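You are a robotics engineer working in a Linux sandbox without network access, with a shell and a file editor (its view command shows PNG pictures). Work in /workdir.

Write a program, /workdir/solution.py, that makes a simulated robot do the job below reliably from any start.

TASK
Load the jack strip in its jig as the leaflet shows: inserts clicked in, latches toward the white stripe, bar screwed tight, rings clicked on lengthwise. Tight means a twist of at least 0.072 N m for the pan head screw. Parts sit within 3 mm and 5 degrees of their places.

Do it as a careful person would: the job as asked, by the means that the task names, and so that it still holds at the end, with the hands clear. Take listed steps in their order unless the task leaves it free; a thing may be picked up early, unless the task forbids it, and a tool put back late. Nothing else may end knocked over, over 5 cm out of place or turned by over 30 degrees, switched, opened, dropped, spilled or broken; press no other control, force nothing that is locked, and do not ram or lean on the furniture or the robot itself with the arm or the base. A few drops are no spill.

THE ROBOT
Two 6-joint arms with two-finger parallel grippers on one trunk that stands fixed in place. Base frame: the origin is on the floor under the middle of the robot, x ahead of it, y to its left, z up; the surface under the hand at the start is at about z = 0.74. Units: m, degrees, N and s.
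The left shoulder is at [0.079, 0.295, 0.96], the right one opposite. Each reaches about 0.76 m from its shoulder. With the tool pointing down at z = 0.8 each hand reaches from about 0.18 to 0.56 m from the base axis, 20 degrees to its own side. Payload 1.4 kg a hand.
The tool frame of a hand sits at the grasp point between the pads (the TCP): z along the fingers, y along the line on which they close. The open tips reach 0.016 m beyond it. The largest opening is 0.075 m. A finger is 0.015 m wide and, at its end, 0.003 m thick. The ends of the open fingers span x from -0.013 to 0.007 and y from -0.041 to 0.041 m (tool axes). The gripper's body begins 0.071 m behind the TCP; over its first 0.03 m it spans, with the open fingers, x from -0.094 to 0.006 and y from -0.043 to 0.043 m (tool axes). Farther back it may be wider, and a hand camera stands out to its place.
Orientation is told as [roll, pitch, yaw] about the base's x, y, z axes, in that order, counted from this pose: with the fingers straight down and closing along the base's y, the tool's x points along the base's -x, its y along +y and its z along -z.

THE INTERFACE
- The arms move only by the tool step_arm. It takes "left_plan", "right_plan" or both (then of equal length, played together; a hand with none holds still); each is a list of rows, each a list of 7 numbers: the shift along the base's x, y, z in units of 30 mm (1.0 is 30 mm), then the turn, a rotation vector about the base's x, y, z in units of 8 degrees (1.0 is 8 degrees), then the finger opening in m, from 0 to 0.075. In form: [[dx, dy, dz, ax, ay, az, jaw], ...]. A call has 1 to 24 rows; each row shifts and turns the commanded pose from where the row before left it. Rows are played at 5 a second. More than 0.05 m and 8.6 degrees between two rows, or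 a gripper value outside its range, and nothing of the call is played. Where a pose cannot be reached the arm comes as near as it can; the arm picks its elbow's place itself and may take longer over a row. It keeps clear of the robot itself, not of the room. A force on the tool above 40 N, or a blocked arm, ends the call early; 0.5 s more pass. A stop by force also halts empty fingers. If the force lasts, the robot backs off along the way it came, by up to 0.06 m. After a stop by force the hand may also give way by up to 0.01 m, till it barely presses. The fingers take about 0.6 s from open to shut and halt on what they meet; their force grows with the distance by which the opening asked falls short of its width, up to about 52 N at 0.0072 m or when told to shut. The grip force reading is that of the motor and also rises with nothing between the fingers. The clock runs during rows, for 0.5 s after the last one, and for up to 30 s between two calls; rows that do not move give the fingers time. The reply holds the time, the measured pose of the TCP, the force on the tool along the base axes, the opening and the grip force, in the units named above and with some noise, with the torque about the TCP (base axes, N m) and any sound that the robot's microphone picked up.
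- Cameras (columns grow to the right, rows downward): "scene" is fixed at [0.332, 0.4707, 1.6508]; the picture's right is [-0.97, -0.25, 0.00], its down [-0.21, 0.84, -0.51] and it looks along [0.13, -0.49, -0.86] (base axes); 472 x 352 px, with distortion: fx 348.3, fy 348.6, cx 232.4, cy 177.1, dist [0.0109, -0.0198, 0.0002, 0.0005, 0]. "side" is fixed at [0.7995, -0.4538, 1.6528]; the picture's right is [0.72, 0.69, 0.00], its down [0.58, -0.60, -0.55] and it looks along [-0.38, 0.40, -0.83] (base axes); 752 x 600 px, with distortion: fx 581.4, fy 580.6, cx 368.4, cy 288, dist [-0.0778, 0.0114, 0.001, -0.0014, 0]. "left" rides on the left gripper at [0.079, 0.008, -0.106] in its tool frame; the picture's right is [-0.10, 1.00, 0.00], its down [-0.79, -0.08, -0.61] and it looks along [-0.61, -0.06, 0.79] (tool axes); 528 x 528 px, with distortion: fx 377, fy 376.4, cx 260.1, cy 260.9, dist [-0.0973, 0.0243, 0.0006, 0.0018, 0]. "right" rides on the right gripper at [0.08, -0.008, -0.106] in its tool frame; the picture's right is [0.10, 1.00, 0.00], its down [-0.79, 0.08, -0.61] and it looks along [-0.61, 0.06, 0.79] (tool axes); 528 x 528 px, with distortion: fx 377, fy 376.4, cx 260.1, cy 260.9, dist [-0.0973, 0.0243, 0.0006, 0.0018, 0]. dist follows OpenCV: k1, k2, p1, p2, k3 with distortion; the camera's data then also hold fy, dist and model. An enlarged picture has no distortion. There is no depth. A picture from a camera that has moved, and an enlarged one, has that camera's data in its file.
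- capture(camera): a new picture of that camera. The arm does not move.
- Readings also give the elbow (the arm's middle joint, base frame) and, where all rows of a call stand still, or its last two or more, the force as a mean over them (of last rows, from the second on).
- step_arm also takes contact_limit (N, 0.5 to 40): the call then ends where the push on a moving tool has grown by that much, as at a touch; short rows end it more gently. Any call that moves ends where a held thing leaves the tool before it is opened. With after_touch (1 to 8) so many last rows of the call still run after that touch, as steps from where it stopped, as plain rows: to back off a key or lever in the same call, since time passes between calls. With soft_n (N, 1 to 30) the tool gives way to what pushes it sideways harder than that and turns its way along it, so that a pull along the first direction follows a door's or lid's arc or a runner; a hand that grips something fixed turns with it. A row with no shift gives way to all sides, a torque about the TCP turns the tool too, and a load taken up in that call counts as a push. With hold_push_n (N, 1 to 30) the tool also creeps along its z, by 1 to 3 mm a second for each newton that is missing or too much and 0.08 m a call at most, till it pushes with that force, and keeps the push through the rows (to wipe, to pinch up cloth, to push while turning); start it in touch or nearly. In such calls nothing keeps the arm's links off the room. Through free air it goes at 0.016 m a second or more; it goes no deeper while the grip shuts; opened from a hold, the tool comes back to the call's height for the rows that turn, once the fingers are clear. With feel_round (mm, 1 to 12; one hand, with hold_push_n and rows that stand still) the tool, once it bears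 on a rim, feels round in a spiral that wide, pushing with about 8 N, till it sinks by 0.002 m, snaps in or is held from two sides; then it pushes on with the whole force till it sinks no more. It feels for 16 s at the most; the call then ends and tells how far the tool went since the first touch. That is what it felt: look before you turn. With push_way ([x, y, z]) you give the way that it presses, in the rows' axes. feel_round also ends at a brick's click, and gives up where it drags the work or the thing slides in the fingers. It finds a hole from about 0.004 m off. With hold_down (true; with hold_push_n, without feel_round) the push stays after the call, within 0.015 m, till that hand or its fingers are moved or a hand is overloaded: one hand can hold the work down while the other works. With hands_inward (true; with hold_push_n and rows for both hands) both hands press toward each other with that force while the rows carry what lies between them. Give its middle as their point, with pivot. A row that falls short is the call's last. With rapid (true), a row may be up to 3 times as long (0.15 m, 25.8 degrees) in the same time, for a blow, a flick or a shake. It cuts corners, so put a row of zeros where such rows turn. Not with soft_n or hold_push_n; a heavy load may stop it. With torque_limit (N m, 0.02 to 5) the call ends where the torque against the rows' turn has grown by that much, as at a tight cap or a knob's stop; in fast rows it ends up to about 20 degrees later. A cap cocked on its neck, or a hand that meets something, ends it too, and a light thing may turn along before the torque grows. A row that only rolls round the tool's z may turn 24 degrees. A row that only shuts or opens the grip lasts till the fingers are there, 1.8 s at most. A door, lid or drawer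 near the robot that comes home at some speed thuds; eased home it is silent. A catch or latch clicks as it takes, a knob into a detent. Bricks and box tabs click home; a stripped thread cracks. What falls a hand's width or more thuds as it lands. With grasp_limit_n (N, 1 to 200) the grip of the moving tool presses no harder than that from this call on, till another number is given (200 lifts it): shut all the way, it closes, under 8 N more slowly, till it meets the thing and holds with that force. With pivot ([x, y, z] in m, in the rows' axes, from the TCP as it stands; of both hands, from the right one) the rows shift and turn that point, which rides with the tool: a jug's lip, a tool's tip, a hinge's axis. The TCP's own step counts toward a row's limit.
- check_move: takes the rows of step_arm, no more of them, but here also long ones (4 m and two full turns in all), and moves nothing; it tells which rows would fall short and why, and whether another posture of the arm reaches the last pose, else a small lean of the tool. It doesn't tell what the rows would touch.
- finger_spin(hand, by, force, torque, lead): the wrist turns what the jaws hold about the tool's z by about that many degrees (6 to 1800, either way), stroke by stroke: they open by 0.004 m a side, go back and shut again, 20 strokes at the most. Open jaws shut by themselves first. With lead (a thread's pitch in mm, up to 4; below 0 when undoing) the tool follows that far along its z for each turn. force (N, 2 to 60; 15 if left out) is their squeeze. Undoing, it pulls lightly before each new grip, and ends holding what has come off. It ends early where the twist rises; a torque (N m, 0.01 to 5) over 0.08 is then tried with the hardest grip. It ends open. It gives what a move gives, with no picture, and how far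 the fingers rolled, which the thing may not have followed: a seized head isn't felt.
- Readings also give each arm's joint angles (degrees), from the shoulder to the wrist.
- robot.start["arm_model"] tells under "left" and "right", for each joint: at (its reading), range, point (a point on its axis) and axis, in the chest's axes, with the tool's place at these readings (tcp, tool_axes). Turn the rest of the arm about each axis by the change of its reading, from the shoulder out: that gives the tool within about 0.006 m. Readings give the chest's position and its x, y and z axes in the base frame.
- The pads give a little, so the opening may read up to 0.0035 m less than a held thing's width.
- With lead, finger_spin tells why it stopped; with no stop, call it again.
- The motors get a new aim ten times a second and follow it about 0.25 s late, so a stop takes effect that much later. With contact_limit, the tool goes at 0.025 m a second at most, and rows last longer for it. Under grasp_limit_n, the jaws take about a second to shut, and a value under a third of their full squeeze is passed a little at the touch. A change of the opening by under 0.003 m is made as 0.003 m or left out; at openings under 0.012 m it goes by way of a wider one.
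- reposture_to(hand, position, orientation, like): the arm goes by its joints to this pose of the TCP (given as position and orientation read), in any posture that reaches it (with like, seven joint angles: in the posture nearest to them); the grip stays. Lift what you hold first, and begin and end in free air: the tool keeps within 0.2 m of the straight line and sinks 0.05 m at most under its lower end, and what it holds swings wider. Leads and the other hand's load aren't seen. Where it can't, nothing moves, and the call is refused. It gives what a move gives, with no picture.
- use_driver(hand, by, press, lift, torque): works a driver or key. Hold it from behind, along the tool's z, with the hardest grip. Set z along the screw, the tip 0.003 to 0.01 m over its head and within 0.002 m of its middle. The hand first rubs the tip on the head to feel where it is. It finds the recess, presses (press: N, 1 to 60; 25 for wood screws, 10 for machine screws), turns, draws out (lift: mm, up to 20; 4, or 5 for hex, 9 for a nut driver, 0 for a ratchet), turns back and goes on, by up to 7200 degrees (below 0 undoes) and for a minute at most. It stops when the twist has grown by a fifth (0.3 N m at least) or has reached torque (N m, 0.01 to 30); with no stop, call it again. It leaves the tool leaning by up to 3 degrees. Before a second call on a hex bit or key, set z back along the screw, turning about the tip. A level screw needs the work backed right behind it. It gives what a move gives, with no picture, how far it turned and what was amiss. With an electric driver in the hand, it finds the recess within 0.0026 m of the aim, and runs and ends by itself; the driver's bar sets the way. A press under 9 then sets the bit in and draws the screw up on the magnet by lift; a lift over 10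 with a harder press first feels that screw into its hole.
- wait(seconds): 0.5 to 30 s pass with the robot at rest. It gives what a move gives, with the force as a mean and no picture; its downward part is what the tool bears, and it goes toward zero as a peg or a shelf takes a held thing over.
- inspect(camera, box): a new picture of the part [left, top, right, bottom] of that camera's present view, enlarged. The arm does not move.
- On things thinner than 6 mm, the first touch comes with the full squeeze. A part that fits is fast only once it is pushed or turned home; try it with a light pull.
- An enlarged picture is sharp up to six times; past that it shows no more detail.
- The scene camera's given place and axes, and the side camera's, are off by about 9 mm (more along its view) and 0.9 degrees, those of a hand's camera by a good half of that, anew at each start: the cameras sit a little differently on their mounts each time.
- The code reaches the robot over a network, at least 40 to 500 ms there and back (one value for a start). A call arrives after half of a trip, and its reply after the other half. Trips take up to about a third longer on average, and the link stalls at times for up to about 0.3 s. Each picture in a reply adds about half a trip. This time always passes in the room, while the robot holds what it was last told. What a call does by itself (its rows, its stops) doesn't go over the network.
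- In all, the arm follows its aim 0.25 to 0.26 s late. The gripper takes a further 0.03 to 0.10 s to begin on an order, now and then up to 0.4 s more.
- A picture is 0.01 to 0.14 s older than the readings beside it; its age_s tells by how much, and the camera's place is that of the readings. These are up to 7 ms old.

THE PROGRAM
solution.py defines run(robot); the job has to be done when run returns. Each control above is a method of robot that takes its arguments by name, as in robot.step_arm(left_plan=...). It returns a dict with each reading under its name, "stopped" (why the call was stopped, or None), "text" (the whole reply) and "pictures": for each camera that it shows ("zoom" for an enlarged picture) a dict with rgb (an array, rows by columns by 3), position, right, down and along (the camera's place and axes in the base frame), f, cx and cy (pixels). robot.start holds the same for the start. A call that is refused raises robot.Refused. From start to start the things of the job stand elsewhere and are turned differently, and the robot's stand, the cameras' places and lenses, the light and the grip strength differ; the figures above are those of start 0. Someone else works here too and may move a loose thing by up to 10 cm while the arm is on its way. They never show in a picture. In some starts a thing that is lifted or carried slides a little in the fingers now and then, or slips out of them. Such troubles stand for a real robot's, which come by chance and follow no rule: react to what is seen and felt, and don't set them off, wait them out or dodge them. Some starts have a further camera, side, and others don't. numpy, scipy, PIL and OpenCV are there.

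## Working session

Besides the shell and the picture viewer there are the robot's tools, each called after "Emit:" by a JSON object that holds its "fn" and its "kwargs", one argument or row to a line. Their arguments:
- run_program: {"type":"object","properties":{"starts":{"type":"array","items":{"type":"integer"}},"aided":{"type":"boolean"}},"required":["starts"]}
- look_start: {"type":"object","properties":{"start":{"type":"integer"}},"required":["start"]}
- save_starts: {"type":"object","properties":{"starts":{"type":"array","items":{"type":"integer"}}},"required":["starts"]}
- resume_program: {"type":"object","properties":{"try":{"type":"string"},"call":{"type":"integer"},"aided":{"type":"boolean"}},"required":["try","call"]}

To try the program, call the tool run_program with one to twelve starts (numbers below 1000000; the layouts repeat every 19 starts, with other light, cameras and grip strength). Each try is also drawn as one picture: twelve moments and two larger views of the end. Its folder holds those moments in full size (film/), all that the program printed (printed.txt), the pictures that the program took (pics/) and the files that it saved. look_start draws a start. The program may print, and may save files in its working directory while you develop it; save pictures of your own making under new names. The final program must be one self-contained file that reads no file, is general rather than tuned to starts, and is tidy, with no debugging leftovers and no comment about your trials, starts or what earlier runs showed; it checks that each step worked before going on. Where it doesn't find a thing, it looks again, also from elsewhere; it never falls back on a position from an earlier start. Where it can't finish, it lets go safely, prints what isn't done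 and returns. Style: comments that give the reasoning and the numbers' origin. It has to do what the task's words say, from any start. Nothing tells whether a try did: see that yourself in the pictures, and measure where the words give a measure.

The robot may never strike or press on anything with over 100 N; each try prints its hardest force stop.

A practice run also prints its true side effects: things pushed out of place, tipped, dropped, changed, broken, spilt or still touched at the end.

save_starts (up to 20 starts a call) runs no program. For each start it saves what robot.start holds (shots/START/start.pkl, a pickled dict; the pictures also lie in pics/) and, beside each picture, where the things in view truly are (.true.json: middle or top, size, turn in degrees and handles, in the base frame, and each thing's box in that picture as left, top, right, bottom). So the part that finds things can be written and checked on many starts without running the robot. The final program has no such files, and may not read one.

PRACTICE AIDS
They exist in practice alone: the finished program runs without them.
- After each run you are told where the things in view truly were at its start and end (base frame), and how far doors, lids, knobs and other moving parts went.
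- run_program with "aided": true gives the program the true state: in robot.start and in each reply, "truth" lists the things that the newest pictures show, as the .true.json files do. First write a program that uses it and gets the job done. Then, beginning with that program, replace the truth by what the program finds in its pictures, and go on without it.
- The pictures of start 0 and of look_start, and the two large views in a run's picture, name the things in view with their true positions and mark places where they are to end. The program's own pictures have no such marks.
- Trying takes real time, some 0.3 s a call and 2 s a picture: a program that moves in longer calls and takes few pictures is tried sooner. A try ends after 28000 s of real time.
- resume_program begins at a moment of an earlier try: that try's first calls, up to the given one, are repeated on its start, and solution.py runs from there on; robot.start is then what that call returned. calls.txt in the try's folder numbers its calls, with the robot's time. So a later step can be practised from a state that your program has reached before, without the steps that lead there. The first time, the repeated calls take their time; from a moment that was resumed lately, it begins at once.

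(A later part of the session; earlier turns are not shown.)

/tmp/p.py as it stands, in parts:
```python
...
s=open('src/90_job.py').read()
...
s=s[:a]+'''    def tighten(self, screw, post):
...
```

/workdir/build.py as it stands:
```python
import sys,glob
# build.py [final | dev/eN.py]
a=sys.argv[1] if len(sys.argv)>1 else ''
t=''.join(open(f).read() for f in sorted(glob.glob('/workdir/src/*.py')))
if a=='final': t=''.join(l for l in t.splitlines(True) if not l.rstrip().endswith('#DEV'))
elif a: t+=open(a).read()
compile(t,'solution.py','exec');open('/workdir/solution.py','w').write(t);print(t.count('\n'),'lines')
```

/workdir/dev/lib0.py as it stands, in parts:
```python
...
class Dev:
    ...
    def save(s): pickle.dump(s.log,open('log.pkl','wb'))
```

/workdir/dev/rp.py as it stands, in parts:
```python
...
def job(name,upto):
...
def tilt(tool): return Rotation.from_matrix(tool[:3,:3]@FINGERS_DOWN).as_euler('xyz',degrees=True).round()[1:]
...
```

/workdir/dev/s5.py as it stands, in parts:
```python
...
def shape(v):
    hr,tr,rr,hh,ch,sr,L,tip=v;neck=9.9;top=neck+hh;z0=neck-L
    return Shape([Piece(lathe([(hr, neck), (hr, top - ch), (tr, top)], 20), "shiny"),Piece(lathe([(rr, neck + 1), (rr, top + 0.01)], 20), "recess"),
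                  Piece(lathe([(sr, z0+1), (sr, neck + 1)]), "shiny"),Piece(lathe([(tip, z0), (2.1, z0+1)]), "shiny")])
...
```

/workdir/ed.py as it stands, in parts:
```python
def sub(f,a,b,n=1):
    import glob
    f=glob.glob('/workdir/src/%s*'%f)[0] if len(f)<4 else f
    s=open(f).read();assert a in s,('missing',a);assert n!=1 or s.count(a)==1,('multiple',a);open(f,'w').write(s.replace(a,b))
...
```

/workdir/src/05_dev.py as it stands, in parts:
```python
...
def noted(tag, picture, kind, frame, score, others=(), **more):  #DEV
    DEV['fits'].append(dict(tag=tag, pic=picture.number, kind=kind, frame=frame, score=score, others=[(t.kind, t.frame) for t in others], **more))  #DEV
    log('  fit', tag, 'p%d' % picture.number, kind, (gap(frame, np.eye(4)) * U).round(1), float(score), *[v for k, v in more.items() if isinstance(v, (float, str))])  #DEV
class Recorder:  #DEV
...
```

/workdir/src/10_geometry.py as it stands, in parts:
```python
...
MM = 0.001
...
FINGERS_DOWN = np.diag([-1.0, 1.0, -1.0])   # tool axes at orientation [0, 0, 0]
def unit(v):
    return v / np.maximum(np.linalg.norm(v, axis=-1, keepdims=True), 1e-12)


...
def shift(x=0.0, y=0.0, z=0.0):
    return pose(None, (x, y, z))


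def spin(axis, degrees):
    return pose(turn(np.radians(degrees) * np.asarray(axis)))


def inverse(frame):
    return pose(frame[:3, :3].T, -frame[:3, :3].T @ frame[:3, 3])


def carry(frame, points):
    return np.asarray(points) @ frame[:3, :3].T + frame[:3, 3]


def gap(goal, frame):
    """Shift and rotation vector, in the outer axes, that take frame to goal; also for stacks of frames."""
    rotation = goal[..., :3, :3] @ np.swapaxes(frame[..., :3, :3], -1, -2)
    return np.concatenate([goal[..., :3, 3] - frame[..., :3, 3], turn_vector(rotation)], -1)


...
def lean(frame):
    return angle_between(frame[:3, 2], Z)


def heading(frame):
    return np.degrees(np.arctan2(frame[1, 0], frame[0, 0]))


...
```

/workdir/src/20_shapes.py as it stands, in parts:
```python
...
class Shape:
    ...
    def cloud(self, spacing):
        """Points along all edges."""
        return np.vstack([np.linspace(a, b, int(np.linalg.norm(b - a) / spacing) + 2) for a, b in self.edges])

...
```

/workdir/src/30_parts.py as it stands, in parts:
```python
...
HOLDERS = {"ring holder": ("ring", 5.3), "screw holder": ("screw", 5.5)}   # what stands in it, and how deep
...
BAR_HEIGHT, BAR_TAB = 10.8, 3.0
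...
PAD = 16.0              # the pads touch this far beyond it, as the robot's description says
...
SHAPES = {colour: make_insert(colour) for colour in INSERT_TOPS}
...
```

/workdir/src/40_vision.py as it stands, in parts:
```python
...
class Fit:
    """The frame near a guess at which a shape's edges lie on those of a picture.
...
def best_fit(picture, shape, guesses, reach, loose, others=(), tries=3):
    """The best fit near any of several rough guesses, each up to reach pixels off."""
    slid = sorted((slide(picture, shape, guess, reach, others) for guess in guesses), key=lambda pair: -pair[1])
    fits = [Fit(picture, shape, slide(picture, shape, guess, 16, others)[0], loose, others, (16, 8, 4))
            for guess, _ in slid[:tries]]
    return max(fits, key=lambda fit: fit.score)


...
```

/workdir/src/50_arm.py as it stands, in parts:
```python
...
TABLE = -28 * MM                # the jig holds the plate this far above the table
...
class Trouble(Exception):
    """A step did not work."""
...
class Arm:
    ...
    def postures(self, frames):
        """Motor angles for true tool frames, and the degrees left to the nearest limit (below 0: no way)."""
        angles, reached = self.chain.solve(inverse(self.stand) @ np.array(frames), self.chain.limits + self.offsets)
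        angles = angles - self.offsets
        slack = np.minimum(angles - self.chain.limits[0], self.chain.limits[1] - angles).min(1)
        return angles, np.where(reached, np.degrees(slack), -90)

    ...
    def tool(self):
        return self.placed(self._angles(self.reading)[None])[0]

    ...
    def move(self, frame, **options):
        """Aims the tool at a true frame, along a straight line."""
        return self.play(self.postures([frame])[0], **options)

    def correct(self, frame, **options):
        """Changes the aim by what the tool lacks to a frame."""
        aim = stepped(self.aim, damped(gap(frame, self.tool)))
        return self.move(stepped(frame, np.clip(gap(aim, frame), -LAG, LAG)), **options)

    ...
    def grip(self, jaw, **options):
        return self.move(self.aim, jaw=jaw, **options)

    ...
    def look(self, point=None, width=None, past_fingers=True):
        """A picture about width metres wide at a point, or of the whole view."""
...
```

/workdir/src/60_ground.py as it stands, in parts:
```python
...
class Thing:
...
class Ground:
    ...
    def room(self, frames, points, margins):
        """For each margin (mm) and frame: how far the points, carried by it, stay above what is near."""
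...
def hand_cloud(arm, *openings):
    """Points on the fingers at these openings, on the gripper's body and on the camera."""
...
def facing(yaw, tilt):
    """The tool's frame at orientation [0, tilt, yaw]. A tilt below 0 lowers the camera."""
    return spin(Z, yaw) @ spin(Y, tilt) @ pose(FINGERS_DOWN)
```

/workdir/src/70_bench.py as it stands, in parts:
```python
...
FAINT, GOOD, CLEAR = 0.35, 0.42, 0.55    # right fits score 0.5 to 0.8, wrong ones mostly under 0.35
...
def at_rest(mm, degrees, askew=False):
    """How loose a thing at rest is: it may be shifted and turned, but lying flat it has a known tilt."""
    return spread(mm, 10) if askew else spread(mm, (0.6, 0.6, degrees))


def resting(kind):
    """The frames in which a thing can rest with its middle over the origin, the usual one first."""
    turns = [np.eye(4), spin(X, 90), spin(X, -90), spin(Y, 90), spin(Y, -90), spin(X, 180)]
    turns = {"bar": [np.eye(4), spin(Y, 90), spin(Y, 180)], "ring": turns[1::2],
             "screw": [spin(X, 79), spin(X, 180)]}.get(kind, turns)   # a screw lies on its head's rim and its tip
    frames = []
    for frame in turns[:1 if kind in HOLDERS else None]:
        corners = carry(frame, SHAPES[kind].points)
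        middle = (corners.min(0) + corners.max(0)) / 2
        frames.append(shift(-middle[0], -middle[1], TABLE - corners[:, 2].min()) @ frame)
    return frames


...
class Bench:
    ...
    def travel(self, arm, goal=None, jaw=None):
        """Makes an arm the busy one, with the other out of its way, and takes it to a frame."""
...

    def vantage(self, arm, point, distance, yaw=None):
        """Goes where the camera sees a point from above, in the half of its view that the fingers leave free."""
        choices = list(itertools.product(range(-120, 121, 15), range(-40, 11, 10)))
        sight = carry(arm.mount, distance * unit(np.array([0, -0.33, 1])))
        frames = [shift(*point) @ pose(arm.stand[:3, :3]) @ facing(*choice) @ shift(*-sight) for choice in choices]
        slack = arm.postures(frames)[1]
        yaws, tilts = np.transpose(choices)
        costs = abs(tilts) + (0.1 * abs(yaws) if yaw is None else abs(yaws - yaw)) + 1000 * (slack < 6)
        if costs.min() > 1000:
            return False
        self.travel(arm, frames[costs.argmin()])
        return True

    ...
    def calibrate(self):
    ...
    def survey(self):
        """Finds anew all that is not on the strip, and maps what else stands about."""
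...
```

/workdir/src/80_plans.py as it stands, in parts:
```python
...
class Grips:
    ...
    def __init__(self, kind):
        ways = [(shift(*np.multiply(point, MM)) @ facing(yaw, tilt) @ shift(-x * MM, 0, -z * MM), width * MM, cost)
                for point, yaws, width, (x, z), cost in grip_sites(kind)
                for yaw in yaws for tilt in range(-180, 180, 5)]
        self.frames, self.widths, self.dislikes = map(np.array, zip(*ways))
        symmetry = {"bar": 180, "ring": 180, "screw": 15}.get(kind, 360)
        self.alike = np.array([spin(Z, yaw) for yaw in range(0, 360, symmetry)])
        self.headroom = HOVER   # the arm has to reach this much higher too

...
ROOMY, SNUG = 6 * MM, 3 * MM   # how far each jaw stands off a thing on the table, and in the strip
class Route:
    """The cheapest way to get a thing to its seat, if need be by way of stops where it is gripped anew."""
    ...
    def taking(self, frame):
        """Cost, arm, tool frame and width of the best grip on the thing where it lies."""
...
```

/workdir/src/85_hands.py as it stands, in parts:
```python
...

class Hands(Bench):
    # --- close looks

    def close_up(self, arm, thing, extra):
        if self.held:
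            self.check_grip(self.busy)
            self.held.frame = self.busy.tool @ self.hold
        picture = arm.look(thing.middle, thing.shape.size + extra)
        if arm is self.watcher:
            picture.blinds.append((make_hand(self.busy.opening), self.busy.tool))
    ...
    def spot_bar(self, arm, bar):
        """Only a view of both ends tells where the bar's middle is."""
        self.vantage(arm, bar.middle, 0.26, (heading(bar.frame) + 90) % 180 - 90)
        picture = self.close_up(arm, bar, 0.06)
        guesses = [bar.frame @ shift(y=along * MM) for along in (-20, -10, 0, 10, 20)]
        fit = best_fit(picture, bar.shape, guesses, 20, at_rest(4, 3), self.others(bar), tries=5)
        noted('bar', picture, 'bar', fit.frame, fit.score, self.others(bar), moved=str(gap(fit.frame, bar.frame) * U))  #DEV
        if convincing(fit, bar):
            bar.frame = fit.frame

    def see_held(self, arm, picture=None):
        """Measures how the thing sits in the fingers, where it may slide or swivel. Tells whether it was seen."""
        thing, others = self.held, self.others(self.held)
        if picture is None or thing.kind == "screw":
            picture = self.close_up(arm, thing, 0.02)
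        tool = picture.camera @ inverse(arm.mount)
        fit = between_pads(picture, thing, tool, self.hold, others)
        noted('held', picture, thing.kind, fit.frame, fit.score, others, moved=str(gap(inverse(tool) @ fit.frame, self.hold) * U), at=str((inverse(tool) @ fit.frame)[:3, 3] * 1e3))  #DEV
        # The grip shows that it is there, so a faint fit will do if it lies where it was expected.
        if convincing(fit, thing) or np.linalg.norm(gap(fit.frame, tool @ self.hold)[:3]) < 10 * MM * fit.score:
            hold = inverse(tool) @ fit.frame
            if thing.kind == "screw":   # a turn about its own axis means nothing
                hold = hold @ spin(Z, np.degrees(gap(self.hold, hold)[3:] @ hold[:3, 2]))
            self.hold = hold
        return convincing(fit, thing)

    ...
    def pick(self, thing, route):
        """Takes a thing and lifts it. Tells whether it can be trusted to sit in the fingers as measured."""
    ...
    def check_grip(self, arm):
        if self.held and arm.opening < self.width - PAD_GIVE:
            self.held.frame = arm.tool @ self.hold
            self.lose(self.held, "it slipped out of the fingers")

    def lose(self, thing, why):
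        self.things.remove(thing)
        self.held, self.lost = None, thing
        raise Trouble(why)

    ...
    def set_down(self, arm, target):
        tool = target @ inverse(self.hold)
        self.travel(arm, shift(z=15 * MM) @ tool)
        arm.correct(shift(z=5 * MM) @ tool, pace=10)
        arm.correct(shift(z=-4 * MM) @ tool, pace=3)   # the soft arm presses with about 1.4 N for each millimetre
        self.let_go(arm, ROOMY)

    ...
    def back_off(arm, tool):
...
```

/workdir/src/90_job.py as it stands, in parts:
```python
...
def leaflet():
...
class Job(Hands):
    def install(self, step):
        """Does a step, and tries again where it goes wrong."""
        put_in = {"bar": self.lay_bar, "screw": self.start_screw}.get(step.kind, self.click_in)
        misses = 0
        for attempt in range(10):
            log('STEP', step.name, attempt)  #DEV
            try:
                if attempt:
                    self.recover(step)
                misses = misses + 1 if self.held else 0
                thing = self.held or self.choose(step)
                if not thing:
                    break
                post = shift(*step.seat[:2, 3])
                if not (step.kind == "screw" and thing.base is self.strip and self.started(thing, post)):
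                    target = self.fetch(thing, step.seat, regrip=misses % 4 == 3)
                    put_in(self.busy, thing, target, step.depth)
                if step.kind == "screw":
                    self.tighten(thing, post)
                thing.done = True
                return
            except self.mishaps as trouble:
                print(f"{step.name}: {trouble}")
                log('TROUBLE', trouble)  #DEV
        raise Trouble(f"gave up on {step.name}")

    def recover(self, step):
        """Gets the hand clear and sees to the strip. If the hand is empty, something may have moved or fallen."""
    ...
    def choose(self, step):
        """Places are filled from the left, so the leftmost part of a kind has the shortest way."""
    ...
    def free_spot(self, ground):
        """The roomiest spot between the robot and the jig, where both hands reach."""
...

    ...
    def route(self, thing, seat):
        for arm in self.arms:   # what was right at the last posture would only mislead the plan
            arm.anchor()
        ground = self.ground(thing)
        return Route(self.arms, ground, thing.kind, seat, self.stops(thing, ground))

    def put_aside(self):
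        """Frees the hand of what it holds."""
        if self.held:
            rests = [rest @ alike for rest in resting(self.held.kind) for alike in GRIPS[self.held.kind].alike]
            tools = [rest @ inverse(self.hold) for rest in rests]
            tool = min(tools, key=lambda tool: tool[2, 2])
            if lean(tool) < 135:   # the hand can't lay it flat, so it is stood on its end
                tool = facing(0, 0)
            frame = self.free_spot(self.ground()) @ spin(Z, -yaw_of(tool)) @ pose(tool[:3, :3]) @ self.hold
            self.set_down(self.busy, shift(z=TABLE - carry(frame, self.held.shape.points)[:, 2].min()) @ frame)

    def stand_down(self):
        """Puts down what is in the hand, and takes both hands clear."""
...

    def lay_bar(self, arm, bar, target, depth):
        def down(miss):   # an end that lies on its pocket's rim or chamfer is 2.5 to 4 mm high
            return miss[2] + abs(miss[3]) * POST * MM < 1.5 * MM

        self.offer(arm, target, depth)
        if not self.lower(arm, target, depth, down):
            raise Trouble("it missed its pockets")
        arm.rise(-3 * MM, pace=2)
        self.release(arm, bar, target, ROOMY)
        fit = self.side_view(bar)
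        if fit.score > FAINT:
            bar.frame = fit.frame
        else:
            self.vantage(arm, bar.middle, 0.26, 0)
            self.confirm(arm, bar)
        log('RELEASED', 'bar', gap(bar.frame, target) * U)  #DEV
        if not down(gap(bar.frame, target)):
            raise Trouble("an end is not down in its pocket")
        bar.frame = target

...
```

```bash
cd /workdir && cat ed.py && cat > p_.py <<'E'
from ed import sub
sub('80','''        self.frames, self.widths, self.dislikes = map(np.array, zip(*ways))
''','''        if kind == "bar":   # on its side or its back it is taken by its top 4.5 mm, so that it can be stood on an edge
            ways += [(inverse(rest) @ shift(z=TABLE + (height - 4.5) * MM) @ facing(yaw, tilt) @ shift(z=-PAD * MM),
                      width * MM, -1)
                     for rest, (height, width) in zip(resting(kind)[1:], itertools.permutations((16, BAR_HEIGHT)))
                     for yaw in (90, -90) for tilt in range(-40, 41, 5)]
        self.frames, self.widths, self.dislikes = map(np.array, zip(*ways))
''')
sub('70','''    def vantage(self, arm, point, distance, yaw=None):''','''    def vantage(self, arm, point, distance, yaw=None, tilt=0):''')
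sub('70','''        costs = abs(tilts) + (''','''        costs = abs(tilts - tilt) + (''')
sub('85','''        self.vantage(arm, bar.middle, 0.26, (heading(bar.frame) + 90) % 180 - 90)
''','''        self.vantage(arm, bar.middle, 0.26, athwart(bar))
''')
sub('85','''class Hands(Bench):
''','''def athwart(bar):
    """The yaw at which a hand's camera looks across the bar."""
    return heading(bar.frame @ spin(Z, 90)) % 180 - 90


class Hands(Bench):
''')
sub('85','''    def see_held(self, arm, picture=None):''','''    def see_roll(self, bar):
        """Finds which face of the bar is up. That shows at its stepped ends, in a slanting view from the side."""
        arm, others = self.arms[int(bar.middle[1] < 0)], self.others(bar)
        self.vantage(arm, bar.middle, 0.26, athwart(bar), -30)
        picture = self.close_up(arm, bar, 0.06)
        place, fits = shift(*bar.middle[:2], bar.middle[2] - TABLE - 7 * MM) @ spin(Z, athwart(bar)), []
        for rest in resting("bar") + [spin(Z, 180) @ resting("bar")[1]]:
            guesses = [place @ shift(y=along * MM) @ spin(Z, yaw) @ rest for along in (-10, 0, 10) for yaw in (-4, 0, 4)]
            fits.append(best_fit(picture, bar.shape, guesses, 50, at_rest(4, 3), others))
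            noted('roll', picture, 'bar', fits[-1].frame, fits[-1].score, others)  #DEV
        best = max(fits, key=lambda fit: fit.score)
        if best.score < FAINT:
            self.lose(bar, "it is no longer where it was seen")
        ends = [arm.look(carry(best.frame, (0, s * 0.105, 0.005)), 0.07) for s in (-1, 1)]
        scores = []
        for fit in fits:
            near = [Fit(end, bar.shape, fit.frame, at_rest(1.5, 0.3), others, (16, 8, 4)) for end in ends]
            for end, f in zip(ends, near): noted('end', end, 'bar', f.frame, f.score, others)  #DEV
            scores.append(fit.score + sum(f.score for f in near))
        log('ROLL', np.array(scores))  #DEV
        bar.frame, bar.askew = fits[np.argmax(scores)].frame, False

    def see_held(self, arm, picture=None):''')
sub('90','''                post = shift(*step.seat[:2, 3])
''','''                if attempt and step.kind == "bar" and not self.held:
                    self.right_bar(thing)
                post = shift(*step.seat[:2, 3])
''')
sub('90','''        ground = self.ground(thing)
        return Route(''','''        ground = self.ground(thing)
        if thing.kind == "bar" and lean(thing.frame) > 45:   # no grip seats it so: it first goes where it can be tipped
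            seat = self.free_spot(ground) @ resting("bar")[round(lean(thing.frame) / 90)]
        return Route(''')
sub('90','''    def lay_bar(self, arm, bar, target, depth):''','''    def right_bar(self, bar):
        """A bar that fell may lie on its side or its back. It is turned up again a quarter at a time."""
        for _ in range(6):
            self.see_roll(bar)
            if lean(bar.frame) < 45:
                return
            self.pick(bar, self.route(bar, None))
            self.tip_bar(self.busy, bar)
        raise Trouble("it will not lie the right way up")

    def tip_bar(self, arm, bar):
        """Stands the held bar on an edge and draws the fingers out from under it. It balances 34 degrees from its
        side and 56 from its back; at 68 the gripper's body is about to meet the table."""
        ground, slant = self.ground(), 90 - 55 if lean(bar.frame) < 135 else 180 - 68
        frames = [grounded(self.free_spot(ground) @ spin(Z, yaw) @ spin(Y, side * slant), bar.shape)
                  for yaw in range(0, 360, 15) for side in (-1, 1)]
        tools = np.array(frames) @ inverse(self.hold)
        drawn = np.array([shift(*-30 * MM * unit(tool[:3, 2] * (1, 1, 0))) @ tool for tool in tools])
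        points = np.vstack([hand_cloud(arm, arm.opening), carry(self.hold, bar.shape.cloud(5 * MM))])
        slack = np.minimum(*(arm.postures(way)[1] for way in (tools, drawn)))
        log('TIP slack', slack.round(), 'room', (ground.room(tools, points, [10])[0] * 1e3).round())  #DEV
        slack[np.minimum(*(ground.room(way, points, [10])[0] for way in (tools, drawn))) < -10 * MM] = 0
        best = slack.argmax()
        if slack[best] < 3:   # from the free spot it can be taken in a better grip
            return self.put_aside()
        self.travel(arm, shift(z=20 * MM) @ tools[best])
        arm.correct(shift(z=8 * MM) @ tools[best], pace=8)
        arm.correct(shift(z=-5 * MM) @ tools[best], pace=3)
        self.check_grip(arm)
        log('TIP at', gap(arm.tool, tools[best]) * U)  #DEV
        self.held, bar.frame = None, arm.tool @ self.hold
        arm.grip(self.width + 2 * SNUG, rest=3)
        arm.move(shift(*gap(drawn[best], tools[best])[:3]) @ arm.aim, pace=6)
        self.back_off(arm, arm.tool)

    def lay_bar(self, arm, bar, target, depth):''')
sub('70','''    frames = []
    for frame in turns[:1 if kind in HOLDERS else None]:
        corners = carry(frame, SHAPES[kind].points)
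        middle = (corners.min(0) + corners.max(0)) / 2
        frames.append(shift(-middle[0], -middle[1], TABLE - corners[:, 2].min()) @ frame)
    return frames
''','''    frames = []
    for frame in turns[:1 if kind in HOLDERS else None]:
        corners = carry(frame, SHAPES[kind].points)
        middle = (corners.min(0) + corners.max(0)) / 2
        frames.append(grounded(shift(*-middle) @ frame, SHAPES[kind]))
    return frames
''')
sub('70','''def resting(kind):''','''def grounded(frame, shape):
    """A frame raised or lowered till the shape touches the table."""
    return shift(z=TABLE - carry(frame, shape.points)[:, 2].min()) @ frame


def resting(kind):''')
sub('90','''self.set_down(self.busy, shift(z=TABLE - carry(frame, self.held.shape.points)[:, 2].min()) @ frame)''','''self.set_down(self.busy, grounded(frame, self.held.shape))''')
E
python3 p_.py && rm p_.py && cat > dev/e26.py <<'E'


def run(robot):
    robot = Recorder(robot); job = Job(robot)
    step = next(s for s in leaflet() if s.kind == 'bar')
    def bar(): return job.choose(step)
    def lie():
        b = bar(); log('LIE')
        m = b.shape.middle
        b.frame = b.frame @ shift(*m) @ spin(Y, 180) @ shift(*-m)
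        job.spot_bar = lambda arm, b: None
        real = job.spot
        def spot(arm, thing):
            thing.frame = thing.frame @ shift(*m) @ spin(Y, 180) @ shift(*-m)
            ok = real(arm, thing)
            thing.frame = thing.frame @ shift(*m) @ spin(Y, 180) @ shift(*-m)
            return ok
        job.spot = spot; job.see_held = lambda arm, picture=None: True
        try:
            job.pick(b, job.route(b, None))
        finally:
            del job.spot, job.spot_bar, job.see_held
        job.tip_bar(job.busy, b)
    try:
        job.calibrate(); job.survey()
        for what in 'sLsLRLR':
            try:
                log('DO', what)
                if what == 's': job.see_roll(bar())
                if what == 'L': lie()
                if what == 'R': job.right_bar(bar())
            except job.mishaps as trouble:
                log('TROUBLE', trouble); print(what, trouble); job.recover(step)
            robot.save()
        job.install(step)
    except Exception as trouble:
        import traceback; traceback.print_exc(file=__import__('sys').stdout)
    robot.save(); job.stand_down(); robot.save()
    print('\n'.join(l for l in DEV['lines'] if any(k in l for k in ('ROLL', 'DO', 'TIP at', 'TROUBLE', 'TRUE cable'))))
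E
cat dev/rp.py; python3 build.py dev/e26.py; sed -n 66,82p src/20_shapes.py
```

```text
def sub(f,a,b,n=1):
    import glob
    f=glob.glob('/workdir/src/%s*'%f)[0] if len(f)<4 else f
    s=open(f).read();assert a in s,('missing',a);assert n!=1 or s.count(a)==1,('multiple',a);open(f,'w').write(s.replace(a,b))
def between(f,a,b,new):
    import glob
    f=glob.glob('/workdir/src/%s*'%f)[0]
    s=open(f).read();i=s.index(a);j=s.index(b,i+1) if b else len(s);open(f,'w').write(s[:i]+new+s[j:])
from w import *
# a Job whose arms are calibrated as in a recorded run, with the strip loaded up to some step
class Replay:
    Refused=RuntimeError
    def __init__(s,R): s.R=R;s.start=R.D['start'];s.i=0
    def __getattr__(s,name):
        def call(**k):
            n,_,r=s.R.D['calls'][s.i];s.i+=1;assert n==name,(n,name,s.i)
            if n=='inspect': r=dict(r,pictures=dict(zoom=dict(r['pictures']['zoom'],rgb=s.R.rgb(s.i))))
            return r
        return call
def job(name,upto):
    R=Run(name);J=Job(Replay(R));cache='/tmp/cal_%s.pkl'%name
    if os.path.exists(cache):
        for a,e in zip(J.arms,pickle.load(open(cache,'rb'))): a._assume(e)
    else: J.calibrate();pickle.dump([a.errors for a in J.arms],open(cache,'wb'))
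    for s in leaflet()[:upto]:
        t=Thing(s.kind,s.seat);t.base=J.strip;J.things.append(t)
    for kind in HOLDERS:
        f=[f for f in R.fits if f['tag']=='holder' and f['kind']==kind]
        if f:
            h=Thing(kind,f[0]['frame']);J.things.append(h)
            for y in (-25,25):
                t=Thing(HOLDERS[kind][0],h.frame@shift(0,y*MM,-HOLDERS[kind][1]*MM));t.base=h;J.things.append(t)
    return R,J
def tilt(tool): return Rotation.from_matrix(tool[:3,:3]@FINGERS_DOWN).as_euler('xyz',degrees=True).round()[1:]
if __name__=='__main__':
  for name,k in (('028_start59',12),('028_start61',12),('028_start63',13),('028_start66',13)):
    R,J=job(name,k);s=leaflet()[k];T=[t for t in J.things if t.kind==s.kind and t.base is not J.strip];T.sort(key=lambda t:t.frame[1,3])
    if k==12: J.things.remove(T.pop())
    t=T[-1];g=J.ground(t);G=GRIPS[s.kind];arm=J.arms[k==13]
    c,tools=G.costs(arm,g,[s.seat],SNUG);c2,t2=G.costs(arm,g,[t.frame],ROOMY);tot=2*c[0]+c2[0]+G.dislikes;print(name,s.name)
    for i in np.argsort(tot)[:6]: print('  tot %.1f seat %.1f take %.1f dis %d'%(tot[i],c[0,i],c2[0,i],G.dislikes[i]),tilt(tools[0,i]),[np.degrees(arm.postures([shift(z=z)@tools[0,i]])[0][0]).round() for z in (0,HOVER)])
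  print(np.degrees(arm.chain.limits))
2449 lines


class Shape:
    def __init__(self, pieces):
        self.pieces = pieces
        self.edges = np.array([edge for piece in pieces for edge in piece.edges])
        self.points = np.vstack([piece.points for piece in pieces])
        self.middles = np.array([piece.middle for piece in pieces])
        self.radii = np.array([piece.radius for piece in pieces])
        self.middle = (self.points.min(0) + self.points.max(0)) / 2
        self.size = np.ptp(self.points, axis=0).max()
        self.paint = PAINTS[pieces[0].paint]   # the colour by which it is found

    def cloud(self, spacing):
        """Points along all edges."""
        return np.vstack([np.linspace(a, b, int(np.linalg.norm(b - a) / spacing) + 2) for a, b in self.edges])
```

```bash
cd /workdir && cat > p_.py <<'E'
from ed import sub
sub('90','''        if thing.kind == "bar" and lean(thing.frame) > 45:   # no grip seats it so: it first goes where it can be tipped
            seat = self.free_spot(ground) @ resting("bar")[round(lean(thing.frame) / 90)]
''','')
sub('90','''            if np.isfinite(self.route(thing, step.seat).taking(thing.frame)[0]):''','''            if thing.kind == "bar" or np.isfinite(self.route(thing, step.seat).taking(thing.frame)[0]):''')
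sub('90','''            self.pick(bar, self.route(bar, None))
''','''            rest = resting("bar")[round(lean(bar.frame) / 90)]
            self.pick(bar, self.route(bar, self.free_spot(self.ground(bar)) @ rest))
''')
E
python3 p_.py && rm p_.py && sed -i "s/job.route(b, None)/job.route(b, job.free_spot(job.ground(b)) @ resting('bar')[round(lean(b.frame) \/ 90)])/" dev/e26.py && python3 build.py dev/e26.py && cd dev && cat > h2.py <<'E'
from rp import *
DEV['echo']=False
class Stop(Exception): pass
for name in ('034_start83','034_start88'):
    R,J=job(name,10)
    f=[f for f in R.fits if f['tag']=='bar'][0]['frame']
    for place in (shift(*f[:2,3])@spin(Z,heading(f)), J.free_spot(J.ground())):
      for rest in resting('bar')[1:]+[spin(Z,180)@resting('bar')[1]]:
        b=Thing('bar',place@rest);J.things.append(b)
        r=J.route(b,J.free_spot(J.ground(b))@resting('bar')[round(lean(b.frame)/90)])
        cost,arm,tool,width=r.taking(b.frame)
        J.held,J.hold,J.width,J.busy=b,inverse(tool)@b.frame,width,arm;arm.opening=width-.002
        def tr(arm,goal): print('   tip tool',Rotation.from_matrix(goal[:3,:3]@FINGERS_DOWN).as_euler('xyz',degrees=True).round(),goal[:3,3]*1e3,'bar axis',(goal@J.hold)[:3,1],'slack',arm.postures([goal])[1]);raise Stop
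        J.travel=tr
        def pa(): print('   ASIDE');raise Stop
        J.put_aside=pa
        print(name,'lean',round(lean(b.frame)),'cost %.1f'%cost,arm.side,width,tilt(tool),'tips %.1f'%((tool[2,3]-PAD*MM-TABLE)*1e3))
        try: J.tip_bar(arm,b)
        except Stop: pass
        J.held=None;J.things.remove(b)
print(DEV['lines'][-1])
E
timeout 550 python3 h2.py
```

```text
2448 lines
034_start83 lean 90 cost inf left 0.016100000000000003 [  0. 174.] tips -8.0
   ASIDE
034_start83 lean 180 cost -1.0 left 0.016 [ 0. -6.] tips 6.3
   tip tool [  68.    0. -105.] [-189.17   -4.97    7.77] bar axis [-0.26 -0.97 -0.  ] slack [30.78]
034_start83 lean 90 cost -1.0 left 0.0108 [ 0. -6.] tips 11.5
   tip tool [  55.   -0. -105.] [-191.31   -4.4    12.2 ] bar axis [0.26 0.97 0.  ] slack [42.24]
034_start83 lean 90 cost -1.0 left 0.0108 [  0. -90.] tips 11.5
   tip tool [  55.    0. -105.] [-191.31   -4.4    12.2 ] bar axis [0.26 0.97 0.  ] slack [42.24]
034_start83 lean 180 cost -1.0 left 0.016 [  0. -90.] tips 6.3
   tip tool [  68.   -0. -105.] [-189.17   -4.97    7.77] bar axis [ 0.26  0.97 -0.  ] slack [30.78]
034_start83 lean 90 cost inf left 0.016100000000000003 [ 0. 90.] tips -8.0
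   ASIDE
034_start88 lean 90 cost -0.9 left 0.0108 [-5.  1.] tips 11.4
   tip tool [ 55.  -3. -94.] [-168.1     2.45   12.16] bar axis [ 0.  1. -0.] slack [41.42]
034_start88 lean 180 cost -0.9 left 0.016 [-5.  1.] tips 6.2
   tip tool [ 68.  -2. -95.] [-165.88    2.45    7.75] bar axis [0. 1. 0.] slack [30.41]
034_start88 lean 90 cost inf left 0.016100000000000003 [  -0. -179.] tips -8.0
   ASIDE
034_start88 lean 90 cost -1.0 left 0.0108 [  0. -90.] tips 11.5
   tip tool [  55.    0. -105.] [-167.72    4.39   12.2 ] bar axis [0.26 0.97 0.  ] slack [41.84]
034_start88 lean 180 cost -1.0 left 0.016 [  0. -90.] tips 6.3
   tip tool [ 68.  -0. -90.] [-165.94    1.06    7.77] bar axis [ 0.  1. -0.] slack [26.58]
034_start88 lean 90 cost inf left 0.016100000000000003 [ 0. 90.] tips -8.0
   ASIDE
   0.0 c0 TIP slack [-90. -90. -90. -90. -90. -90. -90. -90. -90. -90. -90. -90. -90. -90. -90. -90. -90. -90. -90. -90. -90. -90. -90. -90. -90. -90. -90. -90. -90. -90. -90. -90. -90. -90. -90. -90. -90. -90. -90. -90. -90. -90. -90. -90. -90. -90. -90. -90.] room [-122. -113. -122. -113. -122. -113. -122. -113. -122. -113. -122. -113. -122. -113. -122. -113. -122. -115. -122. -113. -122. -113. -122. -113. -122. -113. -122. -115. -122. -133. -122. -133. -122. -133. -122. -116. -122. -116. -128. -113. -128.
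 -113. -128. -113. -125. -113. -125. -113.]
```

```bash
cd /workdir && cat > p_.py <<'E'
from ed import sub
sub('90','''            rest = resting("bar")[round(lean(bar.frame) / 90)]
            self.pick(bar, self.route(bar, self.free_spot(self.ground(bar)) @ rest))
''','''            self.pick(bar, self.route(bar, grounded(bar.frame, bar.shape)))
''')
E
python3 p_.py && rm p_.py && sed -i "s/job.route(b, job.free_spot.*$/job.route(b, grounded(b.frame, b.shape)))/" dev/e26.py && python3 build.py dev/e26.py && cd dev && sed -i "s/r=J.route(b,J.free.*/r=J.route(b,grounded(b.frame,b.shape))/; /^print(DEV/d" h2.py && timeout 550 python3 h2.py
```

```text
2447 lines
034_start83 lean 90 cost -1.0 left 0.0108 [ 0. -6.] tips 11.5
   tip tool [-55.   0.  -0.] [-178.87    5.14   12.2 ] bar axis [ 1. -0.  0.] slack [37.69]
034_start83 lean 180 cost -1.0 left 0.016 [ 0. -6.] tips 6.3
   tip tool [  68.    0. -105.] [-189.17   -4.97    7.77] bar axis [-0.26 -0.97 -0.  ] slack [30.78]
034_start83 lean 90 cost -1.0 left 0.0108 [ 0. -6.] tips 11.5
   tip tool [  55.   -0. -105.] [-191.31   -4.4    12.2 ] bar axis [0.26 0.97 0.  ] slack [42.24]
034_start83 lean 90 cost -1.0 left 0.0108 [  0. -90.] tips 11.5
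   tip tool [  55.    0. -105.] [-191.31   -4.4    12.2 ] bar axis [0.26 0.97 0.  ] slack [42.24]
034_start83 lean 180 cost -1.0 left 0.016 [  0. -90.] tips 6.3
   tip tool [  68.   -0. -105.] [-189.17   -4.97    7.77] bar axis [ 0.26  0.97 -0.  ] slack [30.78]
034_start83 lean 90 cost -1.0 left 0.0108 [  0. -90.] tips 11.5
   tip tool [-55.   0.  -0.] [-178.87    5.14   12.2 ] bar axis [ 1. -0. -0.] slack [37.69]
034_start88 lean 90 cost -0.9 left 0.0108 [-5.  1.] tips 11.4
   tip tool [ 55.  -3. -94.] [-168.1     2.45   12.16] bar axis [ 0.  1. -0.] slack [41.42]
034_start88 lean 180 cost -0.9 left 0.016 [-5.  1.] tips 6.2
   tip tool [ 68.  -2. -95.] [-165.88    2.45    7.75] bar axis [0. 1. 0.] slack [30.41]
034_start88 lean 90 cost -0.9 left 0.0108 [-5.  1.] tips 11.4
   tip tool [-55.  -3.  64.] [-167.08    6.26   12.16] bar axis [0.5  0.87 0.  ] slack [16.25]
034_start88 lean 90 cost -1.0 left 0.0108 [  0. -90.] tips 11.5
   tip tool [  55.    0. -105.] [-167.72    4.39   12.2 ] bar axis [0.26 0.97 0.  ] slack [41.84]
034_start88 lean 180 cost -1.0 left 0.016 [  0. -90.] tips 6.3
   tip tool [ 68.  -0. -90.] [-165.94    1.06    7.77] bar axis [ 0.  1. -0.] slack [26.58]
034_start88 lean 90 cost -1.0 left 0.0108 [  0. -90.] tips 11.5
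   tip tool [-55.   0.  60.] [-166.43    7.5    12.2 ] bar axis [ 0.5   0.87 -0.  ] slack [18.82]
```

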